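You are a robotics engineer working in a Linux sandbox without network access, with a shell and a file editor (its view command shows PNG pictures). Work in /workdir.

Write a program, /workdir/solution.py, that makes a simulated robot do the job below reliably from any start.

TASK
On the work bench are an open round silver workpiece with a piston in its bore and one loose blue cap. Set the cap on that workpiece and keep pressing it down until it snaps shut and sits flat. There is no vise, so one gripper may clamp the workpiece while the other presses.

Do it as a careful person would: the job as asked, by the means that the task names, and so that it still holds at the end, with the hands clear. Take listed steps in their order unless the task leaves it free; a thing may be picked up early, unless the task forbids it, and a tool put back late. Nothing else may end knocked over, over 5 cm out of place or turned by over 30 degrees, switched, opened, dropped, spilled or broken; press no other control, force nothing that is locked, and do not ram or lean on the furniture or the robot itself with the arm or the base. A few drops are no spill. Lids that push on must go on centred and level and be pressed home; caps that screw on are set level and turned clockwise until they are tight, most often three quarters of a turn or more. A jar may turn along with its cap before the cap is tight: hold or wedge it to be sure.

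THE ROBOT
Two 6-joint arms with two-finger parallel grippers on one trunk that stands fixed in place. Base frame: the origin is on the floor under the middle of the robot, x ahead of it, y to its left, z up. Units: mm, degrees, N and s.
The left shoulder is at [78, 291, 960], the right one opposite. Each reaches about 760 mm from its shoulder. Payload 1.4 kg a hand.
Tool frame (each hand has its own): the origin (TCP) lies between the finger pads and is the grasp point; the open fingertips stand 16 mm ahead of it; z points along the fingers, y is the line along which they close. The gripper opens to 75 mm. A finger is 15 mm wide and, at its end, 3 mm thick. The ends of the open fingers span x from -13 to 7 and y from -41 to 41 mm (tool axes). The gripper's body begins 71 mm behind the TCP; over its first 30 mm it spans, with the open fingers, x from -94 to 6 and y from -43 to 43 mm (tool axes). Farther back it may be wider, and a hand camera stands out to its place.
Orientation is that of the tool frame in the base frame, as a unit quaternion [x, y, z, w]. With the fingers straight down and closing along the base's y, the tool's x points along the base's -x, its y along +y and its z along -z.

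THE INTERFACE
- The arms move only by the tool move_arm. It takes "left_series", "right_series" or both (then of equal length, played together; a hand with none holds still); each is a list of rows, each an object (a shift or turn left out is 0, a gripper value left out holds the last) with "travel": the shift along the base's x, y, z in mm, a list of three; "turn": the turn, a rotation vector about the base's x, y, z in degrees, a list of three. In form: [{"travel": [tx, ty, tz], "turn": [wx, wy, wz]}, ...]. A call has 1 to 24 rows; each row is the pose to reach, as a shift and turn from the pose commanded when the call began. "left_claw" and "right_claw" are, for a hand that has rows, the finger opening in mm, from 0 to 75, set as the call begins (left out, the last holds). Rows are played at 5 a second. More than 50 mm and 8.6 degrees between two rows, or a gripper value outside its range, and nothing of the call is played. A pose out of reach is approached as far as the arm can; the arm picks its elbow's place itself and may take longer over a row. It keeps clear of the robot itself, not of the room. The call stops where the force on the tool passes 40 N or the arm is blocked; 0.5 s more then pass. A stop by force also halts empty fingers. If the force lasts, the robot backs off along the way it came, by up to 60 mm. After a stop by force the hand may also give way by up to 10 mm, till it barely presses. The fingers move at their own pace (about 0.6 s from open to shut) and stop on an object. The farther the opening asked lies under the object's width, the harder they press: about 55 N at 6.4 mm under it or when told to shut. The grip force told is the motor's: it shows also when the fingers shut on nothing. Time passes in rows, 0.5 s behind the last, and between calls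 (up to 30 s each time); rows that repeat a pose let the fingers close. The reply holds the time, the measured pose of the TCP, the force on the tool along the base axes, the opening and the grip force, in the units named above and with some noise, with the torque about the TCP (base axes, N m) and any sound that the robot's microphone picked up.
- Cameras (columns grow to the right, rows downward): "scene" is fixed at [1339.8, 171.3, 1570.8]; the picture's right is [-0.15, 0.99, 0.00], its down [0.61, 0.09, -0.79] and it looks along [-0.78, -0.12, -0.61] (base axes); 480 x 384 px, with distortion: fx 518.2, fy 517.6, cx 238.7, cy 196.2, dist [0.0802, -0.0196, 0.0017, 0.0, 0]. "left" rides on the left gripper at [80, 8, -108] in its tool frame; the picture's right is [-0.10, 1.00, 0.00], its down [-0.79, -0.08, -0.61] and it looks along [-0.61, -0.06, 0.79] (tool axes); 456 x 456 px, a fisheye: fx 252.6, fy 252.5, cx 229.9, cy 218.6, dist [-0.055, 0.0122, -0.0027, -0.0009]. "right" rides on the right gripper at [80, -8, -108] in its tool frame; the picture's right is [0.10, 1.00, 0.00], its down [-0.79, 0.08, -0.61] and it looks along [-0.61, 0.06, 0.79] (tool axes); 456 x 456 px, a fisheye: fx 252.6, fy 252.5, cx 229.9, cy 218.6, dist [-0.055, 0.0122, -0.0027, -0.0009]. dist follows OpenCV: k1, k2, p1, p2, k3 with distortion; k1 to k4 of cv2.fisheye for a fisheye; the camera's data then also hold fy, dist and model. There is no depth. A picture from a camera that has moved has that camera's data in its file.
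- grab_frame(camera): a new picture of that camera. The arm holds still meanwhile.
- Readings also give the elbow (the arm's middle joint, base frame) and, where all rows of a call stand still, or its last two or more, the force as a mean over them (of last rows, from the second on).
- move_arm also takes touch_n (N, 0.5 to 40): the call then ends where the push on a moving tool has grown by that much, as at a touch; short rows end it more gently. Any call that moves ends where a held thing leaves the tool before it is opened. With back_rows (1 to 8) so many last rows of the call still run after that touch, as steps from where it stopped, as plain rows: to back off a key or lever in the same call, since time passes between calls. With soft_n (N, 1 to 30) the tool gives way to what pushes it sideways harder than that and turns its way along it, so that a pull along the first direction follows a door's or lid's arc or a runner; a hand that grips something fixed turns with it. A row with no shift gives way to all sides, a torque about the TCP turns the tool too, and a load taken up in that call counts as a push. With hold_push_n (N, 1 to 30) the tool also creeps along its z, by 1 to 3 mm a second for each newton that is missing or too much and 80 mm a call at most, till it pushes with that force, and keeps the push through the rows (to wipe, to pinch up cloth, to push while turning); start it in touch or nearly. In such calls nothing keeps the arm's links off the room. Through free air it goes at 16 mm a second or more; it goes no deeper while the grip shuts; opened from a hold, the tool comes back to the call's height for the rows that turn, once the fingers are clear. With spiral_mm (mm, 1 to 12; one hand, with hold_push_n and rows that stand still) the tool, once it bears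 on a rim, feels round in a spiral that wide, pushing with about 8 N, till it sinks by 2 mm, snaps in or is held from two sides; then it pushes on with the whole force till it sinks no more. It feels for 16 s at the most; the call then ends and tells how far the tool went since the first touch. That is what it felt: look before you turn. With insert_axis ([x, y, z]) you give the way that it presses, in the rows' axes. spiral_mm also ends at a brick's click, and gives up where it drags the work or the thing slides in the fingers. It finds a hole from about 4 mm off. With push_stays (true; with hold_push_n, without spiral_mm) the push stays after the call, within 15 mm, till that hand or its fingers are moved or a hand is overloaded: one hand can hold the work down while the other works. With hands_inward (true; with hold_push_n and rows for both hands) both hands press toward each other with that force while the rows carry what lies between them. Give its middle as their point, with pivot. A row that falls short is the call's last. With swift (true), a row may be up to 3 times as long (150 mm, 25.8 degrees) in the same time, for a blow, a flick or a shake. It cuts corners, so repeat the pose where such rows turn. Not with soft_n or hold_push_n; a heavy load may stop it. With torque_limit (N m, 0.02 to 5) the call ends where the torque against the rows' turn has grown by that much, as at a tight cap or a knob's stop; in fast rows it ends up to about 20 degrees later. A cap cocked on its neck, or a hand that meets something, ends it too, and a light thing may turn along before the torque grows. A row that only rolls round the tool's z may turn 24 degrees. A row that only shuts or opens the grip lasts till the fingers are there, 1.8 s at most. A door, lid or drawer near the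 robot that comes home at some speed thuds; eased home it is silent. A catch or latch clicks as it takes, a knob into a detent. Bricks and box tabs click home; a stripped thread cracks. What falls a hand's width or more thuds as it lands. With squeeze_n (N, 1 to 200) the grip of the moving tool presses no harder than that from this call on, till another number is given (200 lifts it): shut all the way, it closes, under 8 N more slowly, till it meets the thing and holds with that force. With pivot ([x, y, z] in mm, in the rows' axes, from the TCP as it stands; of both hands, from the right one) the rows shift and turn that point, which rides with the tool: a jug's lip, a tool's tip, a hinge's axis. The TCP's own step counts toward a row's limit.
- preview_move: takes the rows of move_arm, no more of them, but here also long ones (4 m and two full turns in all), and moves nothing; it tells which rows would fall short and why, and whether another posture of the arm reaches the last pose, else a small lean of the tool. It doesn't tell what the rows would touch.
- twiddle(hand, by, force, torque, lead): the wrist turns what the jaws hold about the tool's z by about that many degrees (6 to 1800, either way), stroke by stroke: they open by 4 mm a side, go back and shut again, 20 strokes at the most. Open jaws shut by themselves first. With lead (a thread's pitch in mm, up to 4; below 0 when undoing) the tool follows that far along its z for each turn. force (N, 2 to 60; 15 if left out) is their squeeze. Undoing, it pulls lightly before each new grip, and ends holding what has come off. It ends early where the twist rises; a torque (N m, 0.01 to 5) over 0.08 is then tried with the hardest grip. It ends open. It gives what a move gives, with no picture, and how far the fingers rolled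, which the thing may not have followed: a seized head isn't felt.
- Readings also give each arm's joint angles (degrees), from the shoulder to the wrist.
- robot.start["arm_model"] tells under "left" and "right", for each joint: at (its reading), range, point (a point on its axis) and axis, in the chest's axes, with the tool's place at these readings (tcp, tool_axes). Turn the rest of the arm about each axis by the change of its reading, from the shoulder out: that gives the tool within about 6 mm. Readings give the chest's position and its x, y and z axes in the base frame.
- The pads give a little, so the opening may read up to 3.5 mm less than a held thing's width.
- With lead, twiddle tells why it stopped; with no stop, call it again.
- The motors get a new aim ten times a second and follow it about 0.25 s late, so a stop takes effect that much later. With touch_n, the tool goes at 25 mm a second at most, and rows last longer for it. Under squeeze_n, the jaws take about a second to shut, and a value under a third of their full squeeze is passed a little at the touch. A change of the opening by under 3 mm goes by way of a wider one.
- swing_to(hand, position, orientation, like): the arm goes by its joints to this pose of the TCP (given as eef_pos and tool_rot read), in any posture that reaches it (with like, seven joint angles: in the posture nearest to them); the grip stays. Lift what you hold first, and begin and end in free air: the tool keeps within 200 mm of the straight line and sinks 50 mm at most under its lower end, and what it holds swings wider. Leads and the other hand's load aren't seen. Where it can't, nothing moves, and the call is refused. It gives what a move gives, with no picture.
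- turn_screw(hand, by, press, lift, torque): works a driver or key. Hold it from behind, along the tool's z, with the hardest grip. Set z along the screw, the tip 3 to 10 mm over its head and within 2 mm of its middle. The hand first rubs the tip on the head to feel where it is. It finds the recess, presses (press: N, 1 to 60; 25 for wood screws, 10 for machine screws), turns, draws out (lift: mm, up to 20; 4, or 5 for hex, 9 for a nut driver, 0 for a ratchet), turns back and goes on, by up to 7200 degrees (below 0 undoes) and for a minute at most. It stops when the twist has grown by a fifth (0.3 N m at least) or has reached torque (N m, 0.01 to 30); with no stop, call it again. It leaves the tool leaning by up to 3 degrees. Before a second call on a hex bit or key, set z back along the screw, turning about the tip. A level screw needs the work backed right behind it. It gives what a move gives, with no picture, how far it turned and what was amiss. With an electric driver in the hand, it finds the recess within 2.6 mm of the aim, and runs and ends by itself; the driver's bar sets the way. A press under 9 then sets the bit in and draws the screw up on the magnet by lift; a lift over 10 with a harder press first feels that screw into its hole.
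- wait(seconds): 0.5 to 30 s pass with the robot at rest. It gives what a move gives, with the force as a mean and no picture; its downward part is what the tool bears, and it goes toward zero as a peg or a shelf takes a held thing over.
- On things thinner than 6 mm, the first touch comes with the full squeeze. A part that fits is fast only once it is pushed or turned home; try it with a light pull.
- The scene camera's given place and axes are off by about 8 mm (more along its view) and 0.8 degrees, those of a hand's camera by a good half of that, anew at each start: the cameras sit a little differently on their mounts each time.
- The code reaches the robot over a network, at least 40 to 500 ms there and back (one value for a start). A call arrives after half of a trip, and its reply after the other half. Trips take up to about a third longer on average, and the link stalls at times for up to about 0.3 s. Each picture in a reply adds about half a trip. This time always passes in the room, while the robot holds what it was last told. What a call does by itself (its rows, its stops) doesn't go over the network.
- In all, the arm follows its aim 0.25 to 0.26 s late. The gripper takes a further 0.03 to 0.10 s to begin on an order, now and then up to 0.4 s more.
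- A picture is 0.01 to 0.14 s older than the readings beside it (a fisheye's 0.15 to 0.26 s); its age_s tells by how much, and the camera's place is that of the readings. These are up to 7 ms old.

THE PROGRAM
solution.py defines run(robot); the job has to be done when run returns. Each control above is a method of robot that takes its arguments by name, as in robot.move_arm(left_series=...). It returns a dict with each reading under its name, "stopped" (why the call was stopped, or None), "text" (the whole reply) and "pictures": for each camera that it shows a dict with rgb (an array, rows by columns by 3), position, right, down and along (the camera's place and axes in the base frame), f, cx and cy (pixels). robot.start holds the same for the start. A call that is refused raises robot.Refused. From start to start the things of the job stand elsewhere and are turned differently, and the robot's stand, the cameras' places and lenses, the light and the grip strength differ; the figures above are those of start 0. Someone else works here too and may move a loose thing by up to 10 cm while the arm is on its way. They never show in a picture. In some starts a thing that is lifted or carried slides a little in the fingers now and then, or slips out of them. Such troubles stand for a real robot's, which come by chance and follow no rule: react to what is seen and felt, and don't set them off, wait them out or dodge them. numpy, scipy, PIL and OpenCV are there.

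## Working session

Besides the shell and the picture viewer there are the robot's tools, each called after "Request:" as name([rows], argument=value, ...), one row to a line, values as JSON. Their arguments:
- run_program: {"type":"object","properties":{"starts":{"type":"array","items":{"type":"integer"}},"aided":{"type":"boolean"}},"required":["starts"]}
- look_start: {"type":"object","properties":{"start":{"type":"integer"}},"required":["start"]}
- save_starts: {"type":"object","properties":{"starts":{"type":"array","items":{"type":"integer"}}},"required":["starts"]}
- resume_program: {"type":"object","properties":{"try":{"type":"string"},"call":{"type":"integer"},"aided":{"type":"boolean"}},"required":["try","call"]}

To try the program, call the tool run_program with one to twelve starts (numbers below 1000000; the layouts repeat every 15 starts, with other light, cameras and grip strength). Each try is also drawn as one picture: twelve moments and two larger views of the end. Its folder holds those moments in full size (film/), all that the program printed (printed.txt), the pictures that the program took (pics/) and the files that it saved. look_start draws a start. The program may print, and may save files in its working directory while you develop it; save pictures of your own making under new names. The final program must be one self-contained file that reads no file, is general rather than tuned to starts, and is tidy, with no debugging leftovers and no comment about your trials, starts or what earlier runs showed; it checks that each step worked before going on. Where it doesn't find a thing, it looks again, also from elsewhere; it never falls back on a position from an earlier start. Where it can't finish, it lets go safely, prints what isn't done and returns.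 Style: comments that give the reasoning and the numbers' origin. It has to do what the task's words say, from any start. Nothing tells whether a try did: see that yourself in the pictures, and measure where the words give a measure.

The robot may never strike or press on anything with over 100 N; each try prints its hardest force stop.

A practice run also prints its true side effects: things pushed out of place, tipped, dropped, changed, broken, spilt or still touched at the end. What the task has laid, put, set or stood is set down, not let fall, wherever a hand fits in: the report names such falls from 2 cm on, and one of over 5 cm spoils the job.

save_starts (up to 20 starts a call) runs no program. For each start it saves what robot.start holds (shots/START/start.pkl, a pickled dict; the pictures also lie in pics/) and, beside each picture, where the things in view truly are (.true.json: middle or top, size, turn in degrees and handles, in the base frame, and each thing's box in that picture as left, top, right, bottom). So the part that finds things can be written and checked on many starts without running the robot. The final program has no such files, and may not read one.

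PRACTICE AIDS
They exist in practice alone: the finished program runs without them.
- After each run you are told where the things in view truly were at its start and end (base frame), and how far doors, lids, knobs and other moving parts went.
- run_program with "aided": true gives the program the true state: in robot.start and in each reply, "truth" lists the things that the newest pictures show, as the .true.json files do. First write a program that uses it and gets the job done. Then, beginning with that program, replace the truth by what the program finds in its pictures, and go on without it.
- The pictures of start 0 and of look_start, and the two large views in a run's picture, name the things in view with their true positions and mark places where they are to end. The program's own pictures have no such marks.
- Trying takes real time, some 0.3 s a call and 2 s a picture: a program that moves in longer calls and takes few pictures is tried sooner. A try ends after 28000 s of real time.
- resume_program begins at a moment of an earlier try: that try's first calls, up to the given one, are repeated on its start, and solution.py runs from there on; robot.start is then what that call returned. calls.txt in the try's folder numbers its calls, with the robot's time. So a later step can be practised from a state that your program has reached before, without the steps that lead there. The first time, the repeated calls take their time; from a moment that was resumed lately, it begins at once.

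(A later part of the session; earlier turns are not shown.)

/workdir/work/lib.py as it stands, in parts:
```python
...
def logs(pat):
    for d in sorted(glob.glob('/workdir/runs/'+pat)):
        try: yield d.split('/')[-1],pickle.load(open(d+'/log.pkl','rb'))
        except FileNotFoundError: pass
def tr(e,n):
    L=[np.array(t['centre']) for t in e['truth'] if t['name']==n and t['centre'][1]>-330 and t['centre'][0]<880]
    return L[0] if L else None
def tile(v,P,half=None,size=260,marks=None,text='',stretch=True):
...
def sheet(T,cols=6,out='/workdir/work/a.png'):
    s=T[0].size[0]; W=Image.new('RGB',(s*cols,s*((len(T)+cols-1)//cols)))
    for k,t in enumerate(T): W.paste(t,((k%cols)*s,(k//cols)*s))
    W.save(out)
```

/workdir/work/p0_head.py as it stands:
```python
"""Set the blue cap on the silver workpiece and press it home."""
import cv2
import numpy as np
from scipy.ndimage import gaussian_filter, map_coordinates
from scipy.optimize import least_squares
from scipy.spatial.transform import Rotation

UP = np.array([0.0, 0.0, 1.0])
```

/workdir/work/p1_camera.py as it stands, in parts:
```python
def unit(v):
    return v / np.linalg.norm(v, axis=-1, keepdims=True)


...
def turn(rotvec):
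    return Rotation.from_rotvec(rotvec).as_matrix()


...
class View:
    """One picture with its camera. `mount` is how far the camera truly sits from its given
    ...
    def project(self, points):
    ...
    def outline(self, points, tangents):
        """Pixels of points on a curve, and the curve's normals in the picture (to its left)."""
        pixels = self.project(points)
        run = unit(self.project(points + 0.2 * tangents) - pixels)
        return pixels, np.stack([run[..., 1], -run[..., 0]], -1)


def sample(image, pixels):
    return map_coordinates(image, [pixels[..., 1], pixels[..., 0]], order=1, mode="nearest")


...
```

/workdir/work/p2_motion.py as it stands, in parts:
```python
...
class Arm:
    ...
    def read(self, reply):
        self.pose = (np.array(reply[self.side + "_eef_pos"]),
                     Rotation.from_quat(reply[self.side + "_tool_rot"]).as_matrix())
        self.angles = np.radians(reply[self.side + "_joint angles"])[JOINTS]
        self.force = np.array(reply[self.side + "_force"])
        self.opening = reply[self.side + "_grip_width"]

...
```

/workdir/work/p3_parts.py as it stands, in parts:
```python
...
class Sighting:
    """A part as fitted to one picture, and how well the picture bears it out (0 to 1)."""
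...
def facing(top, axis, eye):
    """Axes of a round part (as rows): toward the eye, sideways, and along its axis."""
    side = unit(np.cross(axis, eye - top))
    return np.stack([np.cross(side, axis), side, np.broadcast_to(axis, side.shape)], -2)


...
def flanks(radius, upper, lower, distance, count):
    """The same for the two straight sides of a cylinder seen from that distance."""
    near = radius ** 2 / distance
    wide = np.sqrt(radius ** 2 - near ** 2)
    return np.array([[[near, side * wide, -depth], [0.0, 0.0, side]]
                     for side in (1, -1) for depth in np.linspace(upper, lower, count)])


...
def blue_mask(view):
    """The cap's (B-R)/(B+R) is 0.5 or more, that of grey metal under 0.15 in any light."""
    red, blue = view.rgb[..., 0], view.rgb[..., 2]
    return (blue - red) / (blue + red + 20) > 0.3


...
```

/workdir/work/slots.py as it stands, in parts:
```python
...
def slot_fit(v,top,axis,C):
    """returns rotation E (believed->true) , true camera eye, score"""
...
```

View /workdir/work/a.png

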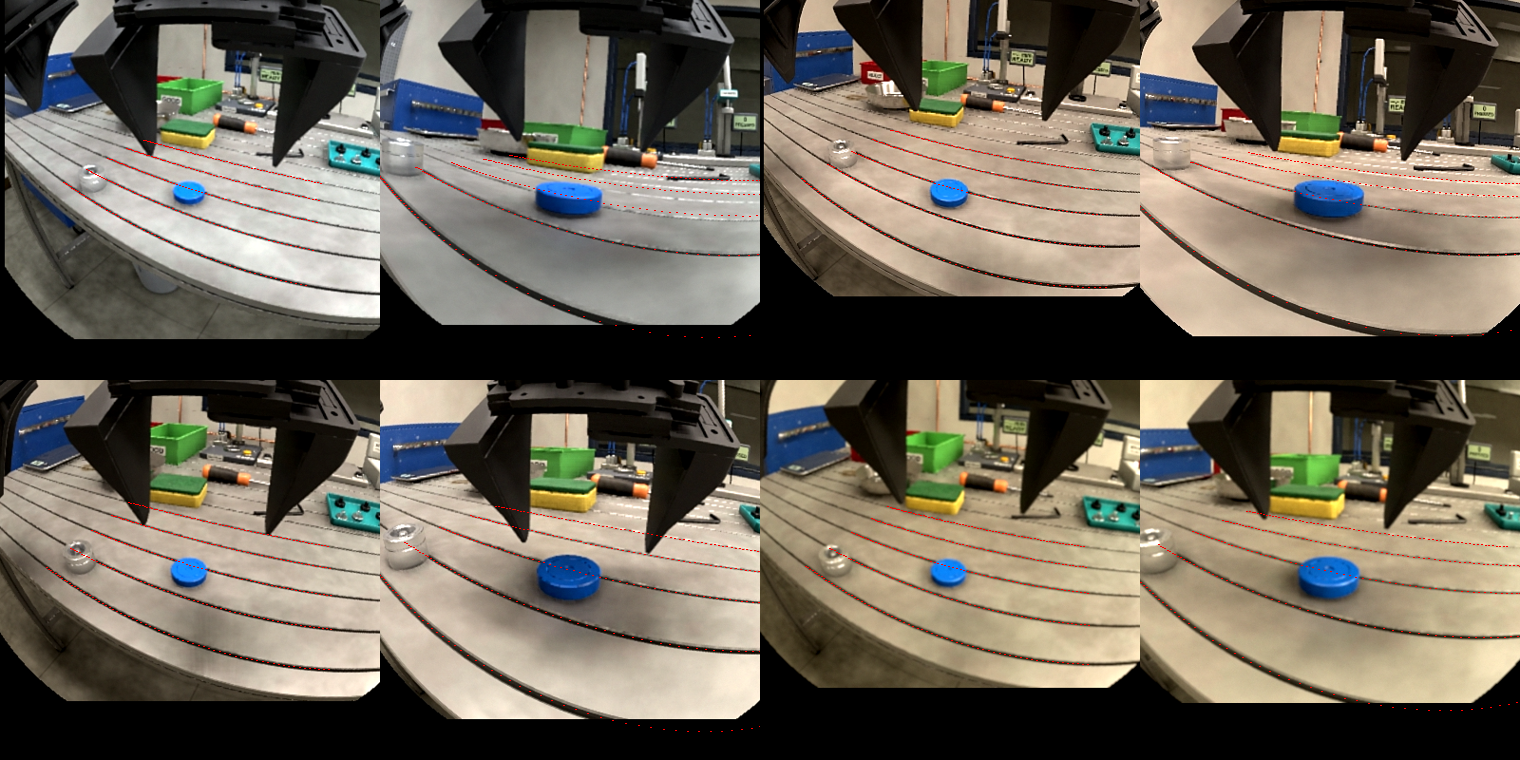

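```bash
cd /workdir && sed -i 's/^from scipy.optimize import least_squares/from scipy.optimize import least_squares, minimize/' work/p0_head.py && cat > work/p4_work.py <<'E'


# The workpiece's edges, in its own axes: the rim, the bore, the groove round its side, its foot.
WORK_EDGES = np.concatenate([
    arc(19.7, 0.3, 0, 360, 48), arc(12.8, 0.2, 0, 360, 32), arc(20.0, 9.5, -75, 75, 20),
    arc(19.8, WORK_HEIGHT - 0.3, -75, 75, 20), flanks(RADIUS, 1.5, WORK_HEIGHT - 2.0, 150.0, 16)])


def edge_field(view, blur):
    """Silver on aluminium gives faint edges, now light, now dark. So only their direction is
    kept, as a complex number of twice its angle, scaled by the contrast round about."""
    shade = np.log(view.grey + 20)
    slope = cv2.Sobel(shade, cv2.CV_32F, 1, 0) + 1j * cv2.Sobel(shade, cv2.CV_32F, 0, 1)
    power = np.abs(slope) ** 2
    grain = np.percentile(power[view.grey > 60], 40)
    field = slope ** 2 / (gaussian_filter(power, 1.5) + 3 * grain)
    field[cv2.dilate(blue_mask(view).astype(np.uint8), np.ones((7, 7))) > 0] = 0
    return gaussian_filter(field, blur)


def work_match(view, field, tops, axis):
    """How well the field runs along the workpiece's edges, for each of these places."""
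    edges = WORK_EDGES @ facing(tops, axis, view.eye)[..., None, :, :]
    pixels, normals = view.outline(tops[..., None, :] + edges[..., 0, :], edges[..., 1, :])
    return (sample(field, pixels) * (normals[..., 0] - 1j * normals[..., 1]) ** 2).real.mean(-1)


def fit_work(view, top, axis=UP, firmness=1.0):
    """Refine a guess of the workpiece's place and axis."""
    axes = facing(top, axis, view.eye)
    ray = unit(top - view.eye)
    # Steps that move the outline by about a pixel: across the view, along it, and tipping.
    pixel = np.linalg.norm(top - view.eye) / view.focal[0]
    steps = pixel * np.array([axes[1], np.cross(ray, axes[1]), ray * pixel * view.focal[0] / RADIUS])
    tips = pixel / RADIUS * axes[:2]

    def place(p):
        return top + p[:3] @ steps, turn(p[3:] @ tips) @ axis

    def cost(p, field):
        return 0.02 * firmness * (p[3:] ** 2).sum() - work_match(view, field, *place(p))

    p = np.zeros(5)
    for blur in (1.5, 0.7):
        p = minimize(cost, p, args=(edge_field(view, blur),), method="Nelder-Mead",
                     options={"initial_simplex": p + blur * np.eye(6, 5), "xatol": 0.03, "fatol": 1e-4}).x
    return Sighting(*place(p), work_match(view, edge_field(view, 0.7), *place(p)))


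def find_work(view, around, within, heights, firmness=1.0):
    """The best match at most `within` mm from a place, and within `heights` mm of its height."""
    field = edge_field(view, 1.5)
    rays = view.rays(np.argwhere(view.grey[::2, ::2] > 30)[:, ::-1] * 2)
    along = (around - view.eye) @ rays.T
    rays = rays[(along > 0) & (np.linalg.norm(rays * along[:, None] + view.eye - around, axis=1) < within + heights)]
    tops = (view.eye + rays[:, None] * np.geomspace(90, 420, 25)[:, None]).reshape(-1, 3)
    tops = tops[(np.linalg.norm((tops - around)[:, :2], axis=1) < within) & (np.abs(tops[:, 2] - around[2]) < heights)]
    if not len(tops):
        return Sighting(around, UP, 0.0)
    scores = np.concatenate([work_match(view, field, part, UP) for part in np.array_split(tops, len(tops) // 2000 + 1)])
    found = []
    for _ in range(3):
        best = tops[scores.argmax()]
        found.append(fit_work(view, best, UP, firmness))
        scores[np.linalg.norm(unit(tops - view.eye) - unit(best - view.eye), axis=1) * view.focal[0] < 6] = -1
    find_work.all = found  # DEV
    return max(found, key=lambda work: work.quality)
E
cat > work/t12.py <<'E'
exec(open('/workdir/work/lib.py').read()); exec(open('/workdir/work/slots.py').read())
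T=[];G={}
for name,L in logs('009_start*'):
    for e in L:
        W=tr(e,'capped workpiece')
        if W is None or (e['tag'],e['name']) not in(('look','left'),('look','right'),('Rover','right'),('Rnear','right'),('Lover','left'),('Lnear','left')): continue
        v=View(e['pic']); W=W+UP*12.5; t=time.time()
        f=find_work(v,W,*((250,35) if e['tag']=='look' else (45,35)),firmness=.3); t=time.time()-t
        E,p,s,u=slot_fit(v,f.top-UP*12,f.axis,W); G[name,e['tag'],e['name']]=(f.top,f.axis,E,p)
        print(name[4:],e['tag'],e['name'][0],'%.1fs'%t,f.top-W,'q',np.round([g.quality for g in find_work.all],2).tolist(),'axis-true',np.degrees(f.axis[:2]-E[2,:2]),'dz %.1f dx %.1f'%(p[3],(p[4]+W[0]-30+25)%50-25),'%.2f'%s)
        ed=WORK_EDGES@facing(f.top,f.axis,v.eye)
        T.append(tile(v,f.top-UP*10,int(32*252/np.linalg.norm(f.top-v.eye)),size=256,marks=[(v.project(f.top+ed[:,0]),'red')],text=name[4:]+e['tag']))
pickle.dump(G,open('/workdir/work/trueW.pkl','wb')); sheet(T[:24],6)
E
python3 work/t12.py | cut -c1-190 | head -70
```

```text
start0 look l 3.7s [-8.9 -1.3  4.9] q [0.61, 0.56, 0.6] axis-true [ 0.5 -3.1] dz -9.1 dx 6.6 0.30
start0 look r 2.7s [ 158.1 -144.9   47.1] q [0.54, 0.57, 0.48] axis-true [ -6.7 -16.4] dz 11.4 dx 9.7 0.16
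start0 Rover r 1.5s [-3.  47.4 23.5] q [0.69, 0.73, 0.75] axis-true [-2.1 -9.2] dz 0.1 dx -6.8 0.18
start0 Rnear r 1.6s [33.7 16.5 23.5] q [0.95, 0.91, 0.86] axis-true [-4.9 -3. ] dz 7.6 dx 15.4 0.29
start0 Lover l 1.0s [-2.8 -2.  -0.4] q [0.78, 0.5, 0.47] axis-true [-0.  -0.5] dz 0.7 dx -3.5 0.26
start0 Lnear l 1.3s [-5.8 -0.4  1.3] q [0.77, 0.77, 0.47] axis-true [-1.5 -0.9] dz -1.6 dx 0.4 0.22
start1 look l 4.1s [ 5.3 -2.5  3.5] q [0.51, 0.51, 0.38] axis-true [ 0.4 -4.1] dz -5.3 dx 5.1 0.31
start1 look r 2.8s [ 2.3  4.8 -2.1] q [0.5, 0.4, 0.4] axis-true [-1.7  0.2] dz 1.8 dx -2.2 0.31
start1 Rover r 1.0s [70.7  8.4 32.4] q [0.78, 0.56, 0.74] axis-true [-6.8 -0.3] dz 1.2 dx 3.4 0.27
start1 Rnear r 1.1s [13.8  8.5 17. ] q [0.79, 0.75, 0.82] axis-true [4.7 2.5] dz 4.6 dx 24.7 0.18
start1 Lover l 1.3s [ 9.2 -4.4  1.5] q [0.75, 0.68, 0.57] axis-true [-1.3 -0.8] dz -0.9 dx -0.4 0.23
start1 Lnear l 1.5s [27.5  8.4 33.2] q [0.67, 0.65, 0.78] axis-true [-3.  1.] dz 16.4 dx 0.9 0.23
start2 look l 4.0s [ 14.5 -25.8  21.2] q [0.71, 0.44, 0.39] axis-true [ 2.1 -2. ] dz -3.2 dx 3.2 0.32
start2 look r 3.2s [12.5 17.8 -9. ] q [0.65, 0.45, 0.37] axis-true [-0.9  0. ] dz 5.8 dx -4.5 0.33
start2 Rover r 1.1s [ 2.3 14.6  3.3] q [0.65, 0.65, 0.38] axis-true [1.2 0.5] dz 0.1 dx -1.4 0.30
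start2 Rnear r 1.3s [-0.5 13.   3.8] q [0.69, 0.56, 0.4] axis-true [-0.2 -1.5] dz -1.0 dx 0.6 0.26
start2 Lover l 0.9s [  4.1 -25.9  20.3] q [0.76, 0.52, 0.4] axis-true [ 3.4 -1.1] dz -0.4 dx -0.3 0.25
start2 Lnear l 1.3s [ -1.  -23.6  20.3] q [0.77, 0.44, 0.46] axis-true [ 0.6 -0.6] dz -3.4 dx 2.9 0.22
start4 look l 3.6s [ 11.8 -12.6 -18.9] q [0.62, 0.62, 0.56] axis-true [1.2 1.3] dz 3.1 dx -3.4 0.29
start4 look r 2.9s [ -3.3  -3.5 -21.7] q [0.68, 0.57, 0.46] axis-true [-0.1 -2.4] dz 2.3 dx -1.7 0.27
start4 Rover r 1.0s [10.  -6.  -8.8] q [0.63, 0.5, 0.63] axis-true [ 1.4 -0.4] dz -1.8 dx 1.9 0.23
start4 Rnear r 1.2s [13.4 34.  35.9] q [0.56, 0.51, 0.41] axis-true [ 6.2 -4.3] dz -1.7 dx 7.5 0.16
start4 Lover l 1.0s [ 9.  -7.7 -6.2] q [0.66, 0.44, 0.4] axis-true [-0.5 -0.4] dz -1.3 dx -0.2 0.23
start4 Lnear l 1.2s [ 8.1 -5.1 -4.1] q [0.69, 0.69, 0.69] axis-true [-2.2 -0.3] dz -1.1 dx -0.6 0.21
start5 look l 3.7s [ 9.2 -7.1 -1.5] q [0.67, 0.67, 0.54] axis-true [1.1 3.8] dz 9.5 dx -8.2 0.33
start5 look r 3.0s [ 77.6 -55.8  43.2] q [0.59, 0.45, 0.91] axis-true [2.2 2.8] dz -5.0 dx 13.7 0.12
start5 Rover r 1.2s [ 9.1  3.4 -5.1] q [0.54, 0.55, 0.4] axis-true [ 0.4 -0.4] dz -0.1 dx -1.1 0.23
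start5 Rnear r 1.4s [ 8.9  4.4 -2.9] q [0.57, 0.44, 0.45] axis-true [1. 0.] dz 0.2 dx -3.9 0.23
start5 Lover l 1.2s [-1.4  1.9  8. ] q [0.7, 0.74, 0.73] axis-true [-0.4 -0.6] dz -1.4 dx 1.5 0.18
start5 Lnear l 1.5s [50.   4.4 30.8] q [0.64, 0.84, 0.78] axis-true [4.  0.8] dz 1.8 dx 17.3 0.11
start6 look l 3.8s [ 16.7  -3.9 -35.3] q [0.61, 0.61, 0.44] axis-true [2.9 8.4] dz 19.7 dx -19.0 0.32
start6 look r 3.2s [ -3.7  -2.7 -19.5] q [0.61, 0.48, 0.59] axis-true [-1.5  0.2] dz -3.3 dx 0.8 0.32
start6 Rover r 1.1s [  7.1  -5.2 -20.5] q [0.61, 0.5, 0.61] axis-true [-3.6 -1.1] dz 4.5 dx -6.6 0.27
start6 Rnear r 1.4s [  5.4  -6.8 -16.5] q [0.57, 0.57, 0.41] axis-true [-3.9 -2.2] dz 0.2 dx -3.1 0.24
start6 Lover l 1.1s [-3.2  6.7 -5.4] q [0.82, 0.58, 0.82] axis-true [-1.6  1.2] dz -1.4 dx 0.3 0.27
start6 Lnear l 1.3s [-2.1  5.7 -6.3] q [0.84, 0.84, 0.51] axis-true [-1.3  0.6] dz -0.5 dx -0.8 0.25
```

View /workdir/work/a.png

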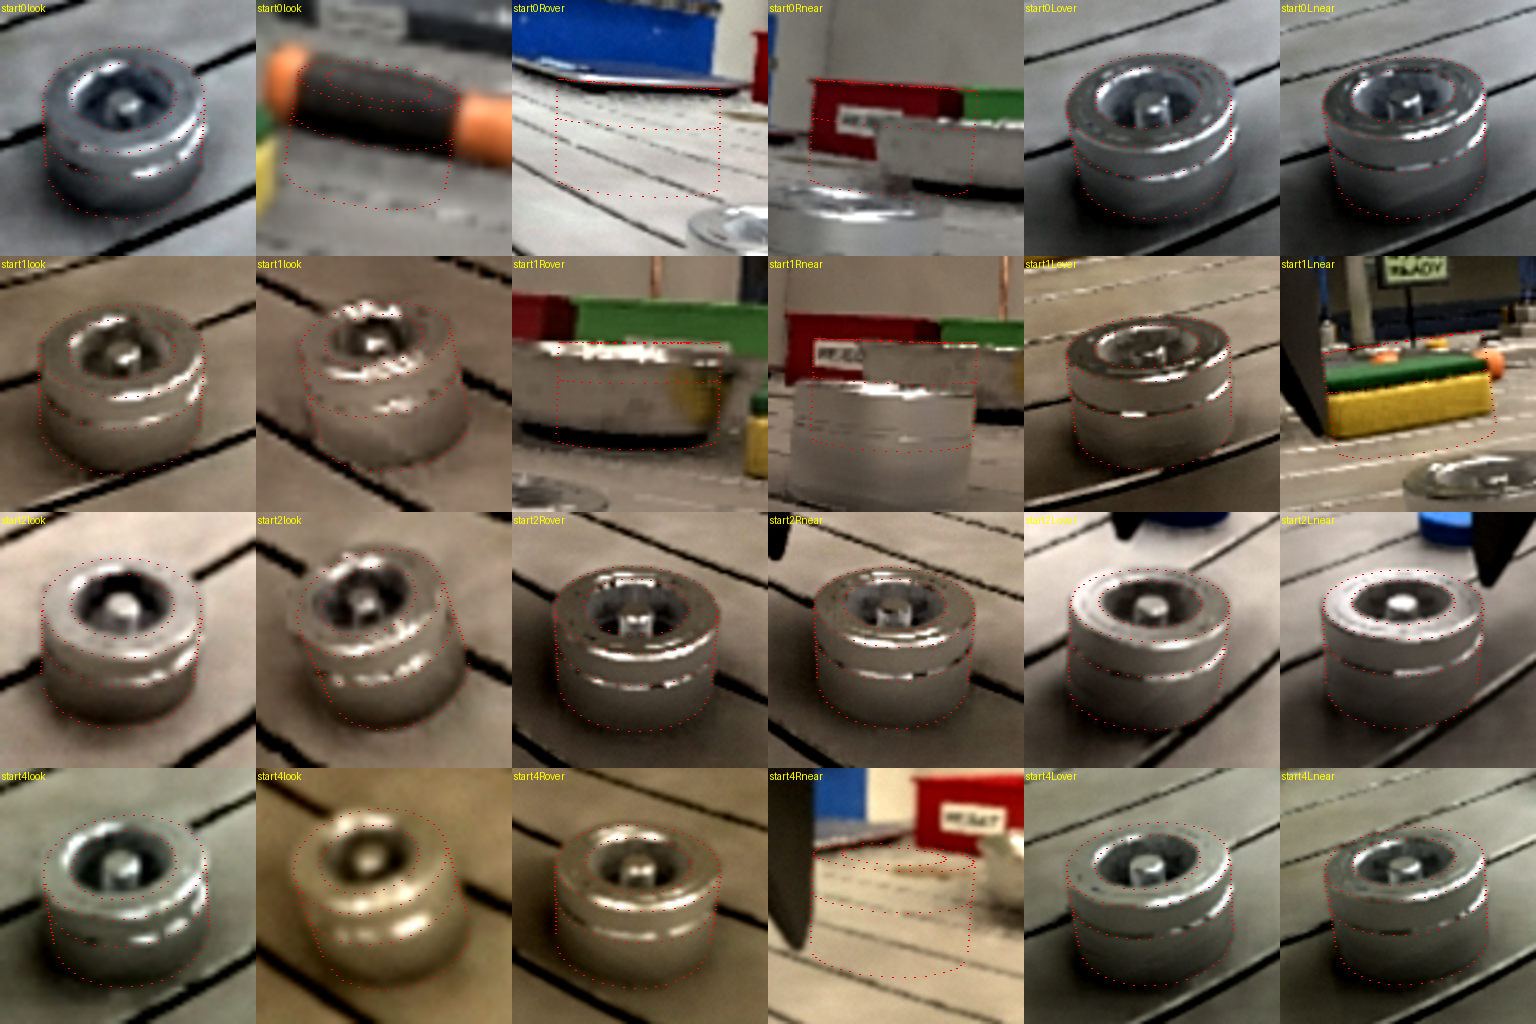

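```bash
cd /workdir && python3 - <<'E'
s=open('work/p4_work.py').read()
a=s.index("# The workpiece's edges"); b=s.index("def fit_work")
s=s[:a]+'''# The workpiece's edges, in its own axes: the rim, the bore, the groove round its side, its foot,
# its sides and the piston's pin. Each run of six points is judged as one stretch.
WORK_EDGES = np.concatenate([
    arc(19.7, 0.3, 0, 360, 48), arc(12.8, 0.2, 0, 360, 36), arc(20.0, 9.5, -75, 75, 18),
    arc(19.8, WORK_HEIGHT - 0.3, -75, 75, 18), flanks(RADIUS, 1.5, WORK_HEIGHT - 2.0, 150.0, 18),
    flanks(3.0, 1.5, 4.0, 150.0, 3)])


def edge_field(view):
    """Silver on aluminium gives faint edges, now light, now dark. So only their direction is
    kept, as a complex number of twice its angle, scaled by the contrast round about. Coloured
    things are left out."""
    shade = np.log(view.grey + 20)
    slope = cv2.Sobel(shade, cv2.CV_32F, 1, 0) + 1j * cv2.Sobel(shade, cv2.CV_32F, 0, 1)
    power, lit = np.abs(slope) ** 2, view.grey > 60
    field = slope ** 2 / (gaussian_filter(power, 1.5) + 3 * np.percentile(power[lit], 40))
    hue = np.diff(np.log(view.rgb + 20), axis=2)
    coloured = np.linalg.norm(hue - np.median(hue[lit], 0), axis=2) > 0.35
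    field[cv2.dilate(coloured.astype(np.uint8), np.ones((5, 5))) > 0] = 0
    return field


def work_match(view, field, tops, axis, ceiling=0.5):
    """How well the field runs along the workpiece's edges, for each of these places. Plain
    stripes count for nothing, and no stretch counts for more than `ceiling`."""
    edges = WORK_EDGES @ facing(tops, axis, view.eye)[..., None, :, :]
    pixels, normals = view.outline(tops[..., None, :] + edges[..., 0, :], edges[..., 1, :])
    seen = sample(field, pixels)
    agreement = ((seen - seen.mean(-1, keepdims=True)) * (normals[..., 0] - 1j * normals[..., 1]) ** 2).real
    return np.tanh(agreement.reshape(*tops.shape[:-1], -1, 6).mean(-1) / ceiling).mean(-1)


'''+s[b:]
s=s.replace("def fit_work(view, top, axis=UP, firmness=1.0):","def fit_work(view, field, top, axis=UP, firmness=1.0):")
s=s.replace("args=(edge_field(view, blur),)","args=(gaussian_filter(field, blur),)").replace("work_match(view, edge_field(view, 0.7), *place(p)))","-cost(p, gaussian_filter(field, 0.7)))")
s=s.replace("    field = edge_field(view, 1.5)\n","    field = edge_field(view)\n    soft = gaussian_filter(field, 1.2)\n").replace("work_match(view, field, part, UP)","work_match(view, soft, part, UP)").replace("fit_work(view, best,","fit_work(view, field, best,")
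open('work/p4_work.py','w').write(s)
s=open('work/t12.py').read()
s=s.replace("        E,p,s,u=slot_fit","        if np.linalg.norm(f.top-W)>45: print('BAD',end=' ')\n        E,p,s,u=slot_fit")
open('work/t12.py','w').write(s)
E
python3 work/t12.py | cut -c1-190 | head -70
```

```text
start0 look l 4.3s [-7.3 -2.4  3.1] q [0.76, 0.75, 0.7] axis-true [-2.4 -3. ] dz -0.1 dx -0.3 0.30
start0 look r 3.1s [ 10.5  12.7 -15.9] q [0.68, 0.53, 0.43] axis-true [-3.9 -1.4] dz 13.1 dx -11.9 0.30
start0 Rover r 1.6s [ 4.7  5.8 -3.3] q [0.73, 0.54, 0.73] axis-true [ 0.3 -0.1] dz 0.5 dx -1.7 0.18
start0 Rnear r 1.8s [ 4.5  6.4 -2.1] q [0.58, 0.42, 0.38] axis-true [ 2.2 -0.4] dz -9.5 dx 15.3 0.18
start0 Lover l 1.2s [-0.2 -3.1 -2.7] q [0.81, 0.64, 0.82] axis-true [-1.2 -0.8] dz 0.6 dx -3.8 0.26
start0 Lnear l 1.4s [-5.1 -1.   0.2] q [0.79, 0.79, 0.78] axis-true [-0.1 -0.9] dz -0.5 dx -0.3 0.22
start1 look l 4.8s [ 7.7 -3.9  1.9] q [0.68, 0.63, 0.68] axis-true [-0.6 -4.6] dz -2.9 dx 2.1 0.31
start1 look r 3.4s [ 4.   6.7 -3. ] q [0.64, 0.49, 0.44] axis-true [-0.2 -1.2] dz 1.7 dx -2.9 0.31
start1 Rover r 1.1s [1.3 1.8 4.2] q [0.55, 0.38, 0.4] axis-true [-0.4 -0.8] dz 0.2 dx -2.3 0.18
start1 Rnear r 1.3s [1.8 2.4 4.2] q [0.54, 0.4, 0.42] axis-true [7.4 1.6] dz -4.5 dx 15.2 0.18
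start1 Lover l 1.7s [ 9.2 -4.6  1.4] q [0.78, 0.6, 0.78] axis-true [-0.9 -0.3] dz -0.8 dx -0.2 0.23
start1 Lnear l 1.9s [ 8.2 -4.4  2.5] q [0.74, 0.75, 0.42] axis-true [-0.7  0.1] dz -1.1 dx 0.5 0.19
start2 look l 4.9s [ 17.1 -28.2  18.3] q [0.74, 0.74, 0.47] axis-true [ 5.3 -2.9] dz -2.5 dx 2.5 0.32
BAD start2 look r 3.8s [ 29.3  45.1 -29.7] q [0.73, 0.72, 0.51] axis-true [-2.3 -2.8] dz 30.0 dx -21.2 0.33
start2 Rover r 1.2s [ 0.3 13.   3.1] q [0.7, 0.5, 0.7] axis-true [0.8 0.9] dz 1.1 dx -0.3 0.30
start2 Rnear r 1.5s [ 2.  14.4  1.9] q [0.73, 0.73, 0.51] axis-true [ 0.4 -1.2] dz 3.4 dx -4.1 0.27
start2 Lover l 1.1s [  4.7 -26.4  20.3] q [0.78, 0.56, 0.5] axis-true [ 3.  -0.8] dz 1.0 dx -1.6 0.25
start2 Lnear l 1.7s [ -0.6 -23.8  20.8] q [0.72, 0.49, 0.49] axis-true [ 2.5 -0.9] dz -3.9 dx 2.6 0.22
start4 look l 4.6s [ 12.4 -13.7 -20.3] q [0.71, 0.71, 0.43] axis-true [ 1.7 -1.2] dz 4.4 dx -4.0 0.29
start4 look r 3.7s [ -3.2  -3.3 -22. ] q [0.81, 0.81, 0.53] axis-true [-0.1 -2.6] dz 2.4 dx -1.8 0.27
start4 Rover r 1.3s [11.1 -5.5 -9.6] q [0.76, 0.76, 0.76] axis-true [ 0.6 -1.2] dz 0.4 dx -0.5 0.23
start4 Rnear r 1.5s [ 16.9   1.4 -15. ] q [0.65, 0.66, 0.49] axis-true [-0.5 -0.7] dz 0.5 dx -1.5 0.22
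start4 Lover l 1.3s [ 8.7 -7.2 -5.6] q [0.75, 0.75, 0.6] axis-true [-0.8 -0.3] dz -1.6 dx -0.2 0.23
start4 Lnear l 1.5s [ 7.8 -5.1 -3.8] q [0.77, 0.77, 0.77] axis-true [-2.1 -0.5] dz -1.4 dx -0.3 0.21
start5 look l 4.5s [12.8 -9.1 -4.2] q [0.76, 0.76, 0.76] axis-true [1.3 4.8] dz 11.6 dx -11.1 0.33
start5 look r 3.7s [ -1.    7.  -11.7] q [0.73, 0.73, 0.46] axis-true [ 1.6 -1.6] dz 3.3 dx -3.9 0.38
start5 Rover r 1.4s [ 8.2  2.  -4.3] q [0.69, 0.47, 0.52] axis-true [ 1.3 -1.6] dz -0.4 dx -0.6 0.23
start5 Rnear r 1.8s [ 8.7  4.1 -2.8] q [0.67, 0.46, 0.42] axis-true [ 0.6 -0.6] dz 0.3 dx -4.0 0.22
start5 Lover l 1.6s [-1.2  1.8  7.7] q [0.74, 0.56, 0.75] axis-true [ 0.6 -1.3] dz -0.5 dx 0.7 0.18
start5 Lnear l 1.6s [0.6 0.7 7.7] q [0.71, 0.51, 0.5] axis-true [2.  1.8] dz -1.6 dx 0.1 0.18
BAD start6 look l 4.5s [ 24.4  -8.3 -44.4] q [0.73, 0.73, 0.49] axis-true [0.2 7.6] dz 22.7 dx -21.5 0.31
start6 look r 3.4s [ -4.4  -4.2 -18.1] q [0.73, 0.52, 0.49] axis-true [-2.1  1.1] dz -3.4 dx 0.8 0.32
start6 Rover r 1.1s [  6.1  -5.8 -19.4] q [0.77, 0.69, 0.76] axis-true [-3.7 -2.7] dz 5.7 dx -7.6 0.27
start6 Rnear r 1.4s [  7.7  -5.7 -19.3] q [0.73, 0.63, 0.53] axis-true [-1.3 -1.9] dz 2.4 dx -5.2 0.25
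start6 Lover l 1.1s [-2.8  6.7 -5.5] q [0.85, 0.66, 0.59] axis-true [-1.9  1.9] dz -1.3 dx -0.1 0.27
start6 Lnear l 1.4s [-2.2  6.  -5.9] q [0.84, 0.62, 0.84] axis-true [-1.4  1.2] dz -0.8 dx -0.7 0.25
```

```bash
cd /workdir && cat > work/t13.py <<'E'
exec(open('/workdir/work/lib.py').read())
G=pickle.load(open('/workdir/work/trueW.pkl','rb')); D=[]
for name,L in logs('009_start*'):
    for e in L:
        k=(name,e['tag'],e['name'])
        if k not in G or e['tag']=='look' or k[:2] in(('009_start0','Rnear'),('009_start1','Rnear')): continue
        top,axis,E,p=G[k]; W=tr(e,'capped workpiece'); v=View(e['pic'])
        dx=(p[4]+W[0]-30+25)%50-25; ray=unit(top-v.eye); r=E@ray
        s=(dx*r[0]+p[3]*r[2])/(r[0]**2+r[2]**2)
        t=top+ray*s+E[2]*(p[3]-s*r[2])*.5
        D.append((k,v,edge_field(v),t,E[2],s))
pickle.dump([(k,t,a) for k,v,f,t,a,s in D],open('/workdir/work/trueW2.pkl','wb'))
print(np.array([d[5] for d in D]))
def resp(v,f,t,a,ed):
    ed=ed@facing(t,a,v.eye); u,n=v.outline(t+ed[:,0],ed[:,1]); return (sample(f,u)*(n[:,0]-1j*n[:,1])**2).real.mean()
for lab,fn,vals in (('flank r',lambda x:flanks(x,1.5,23,150,18),np.arange(18,22.1,.25)),
  ('rim ends r',lambda x:np.r_[arc(x,.3,65,115,10),arc(x,.3,245,295,10)],np.arange(17,21.1,.25)),
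  ('bore ends r',lambda x:np.r_[arc(x,.2,65,115,10),arc(x,.2,245,295,10)],np.arange(10.5,14.6,.25)),
  ('rim far d',lambda x:arc(19.7,x,125,235,20),np.arange(-2,2.1,.25)),
  ('rim near d',lambda x:arc(19.7,x,-55,55,20),np.arange(-2,2.1,.25)),
  ('bore far d',lambda x:arc(12.8,x,125,235,20),np.arange(-2,2.1,.25)),
  ('bore near d',lambda x:arc(12.8,x,-55,55,20),np.arange(-2,2.1,.25)),
  ('groove d',lambda x:arc(20,x,-60,60,20),np.arange(7.5,11.6,.25)),
  ('foot d',lambda x:arc(19.8,x,-60,60,20),np.arange(22.5,26.6,.25))):
    A=np.array([[resp(v,f,t,a,fn(x)) for x in vals] for k,v,f,t,a,s in D])
    print(lab,vals[0],'mean',(A.mean(0)*100).astype(int)); print('     peak',vals[A.mean(0).argmax()],'each',vals[A.argmax(1)])
E
python3 work/t13.py | cut -c1-190 | head -70
```

```text
[ -2.3  -3.5   0.   -2.7   0.1   0.8  -1.2  -6.3  -2.6   5.8  -0.7  -1.8   0.8   0.5  -0.4  -4.3   1.    0.7 -10.7  -6.5   0.7  -0.2]
flank r 18.0 mean [  1   3   6  11  19  29  40  48  49  42  31  16   2  -9 -18 -24 -28]
     peak 20.0 each [19.8 19.8 20.5 20.  20.2 20.  20.  20.  20.  21.  20.  20.  20.2 19.8 20.5 19.5 20.  19.8 18.8 19.5 20.  19.8]
rim ends r 17.0 mean [ 9 13 16 17 18 19 21 24 32 44 60 76 85 83 71 53 34]
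     peak 20.0 each [20.  20.  20.2 20.  20.2 20.2 20.  19.2 19.5 20.2 20.2 19.5 20.  20.  20.5 20.2 20.  19.8 19.  21.  20.  20. ]
bore ends r 10.5 mean [25 28 33 40 46 53 61 68 70 66 57 43 31 20 14 10 10]
     peak 12.5 each [12.2 12.8 12.5 11.5 12.2 12.  12.5 11.8 12.2 12.5 13.  10.5 12.  12.  12.5 12.8 13.  12.2 12.8 11.8 13.  12.8]
rim far d -2.0 mean [30 36 45 58 73 87 96 97 91 78 64 49 40 36 34 33 33]
     peak -0.25 each [ 0.  -0.5 -0.5  2.  -0.5 -0.5 -0.8 -0.8  0.5 -0.5  0.5 -0.5 -0.2 -1.   0.   0.5 -0.2 -0.2 -0.8 -0.2 -1.5  0.2]
rim near d -2.0 mean [ 59  62  64  69  71  68  64  67  82  98 106 102  86  65  47  32  20]
     peak 0.5 each [ 0.2 -1.  -1.8  0.5 -1.2  0.2  0.5  0.5  1.5  1.2  0.5  0.   0.5  0.8  0.2 -0.8  1.   0.8 -2.  -2.   1.   0.8]
bore far d -2.0 mean [35 37 41 45 49 51 52 52 58 71 86 98 98 88 72 55 41]
     peak 1.0 each [ 0.8  1.8  0.5  0.8 -1.   1.   1.   1.   1.2  0.2  1.   0.5  0.8  1.2  0.2 -1.5  1.2  1.2  1.   0.5 -0.5 -0.2]
bore near d -2.0 mean [-3  6 21 39 57 73 85 90 85 73 59 47 37 32 33 36 40]
     peak -0.25 each [-0.2 -0.2  0.5 -0.5  0.2  1.8 -1.   0.8  0.  -0.2 -1.   2.  -1.  -0.5 -1.   0.5 -0.2 -0.2  0.8  0.  -0.2 -0.5]
groove d 7.5 mean [65 65 58 50 50 58 69 72 65 52 41 33 29 28 28 27 27]
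     peak 9.25 each [ 8.8  7.8  9.   9.2  9.2  7.8  9.2  8.8  8.  10.8  8.8  9.   9.5  9.5  9.   8.2  9.5  8.   8.2  8.   9.5  9.2]
foot d 22.5 mean [54 54 55 56 58 61 63 64 63 61 58 56 56 57 59 61 65]
     peak 26.5 each [23.  25.2 23.8 26.5 26.5 26.5 22.5 25.8 23.2 26.5 26.2 22.5 24.  24.  22.8 23.  26.5 23.  25.5 24.  24.  23.8]
```

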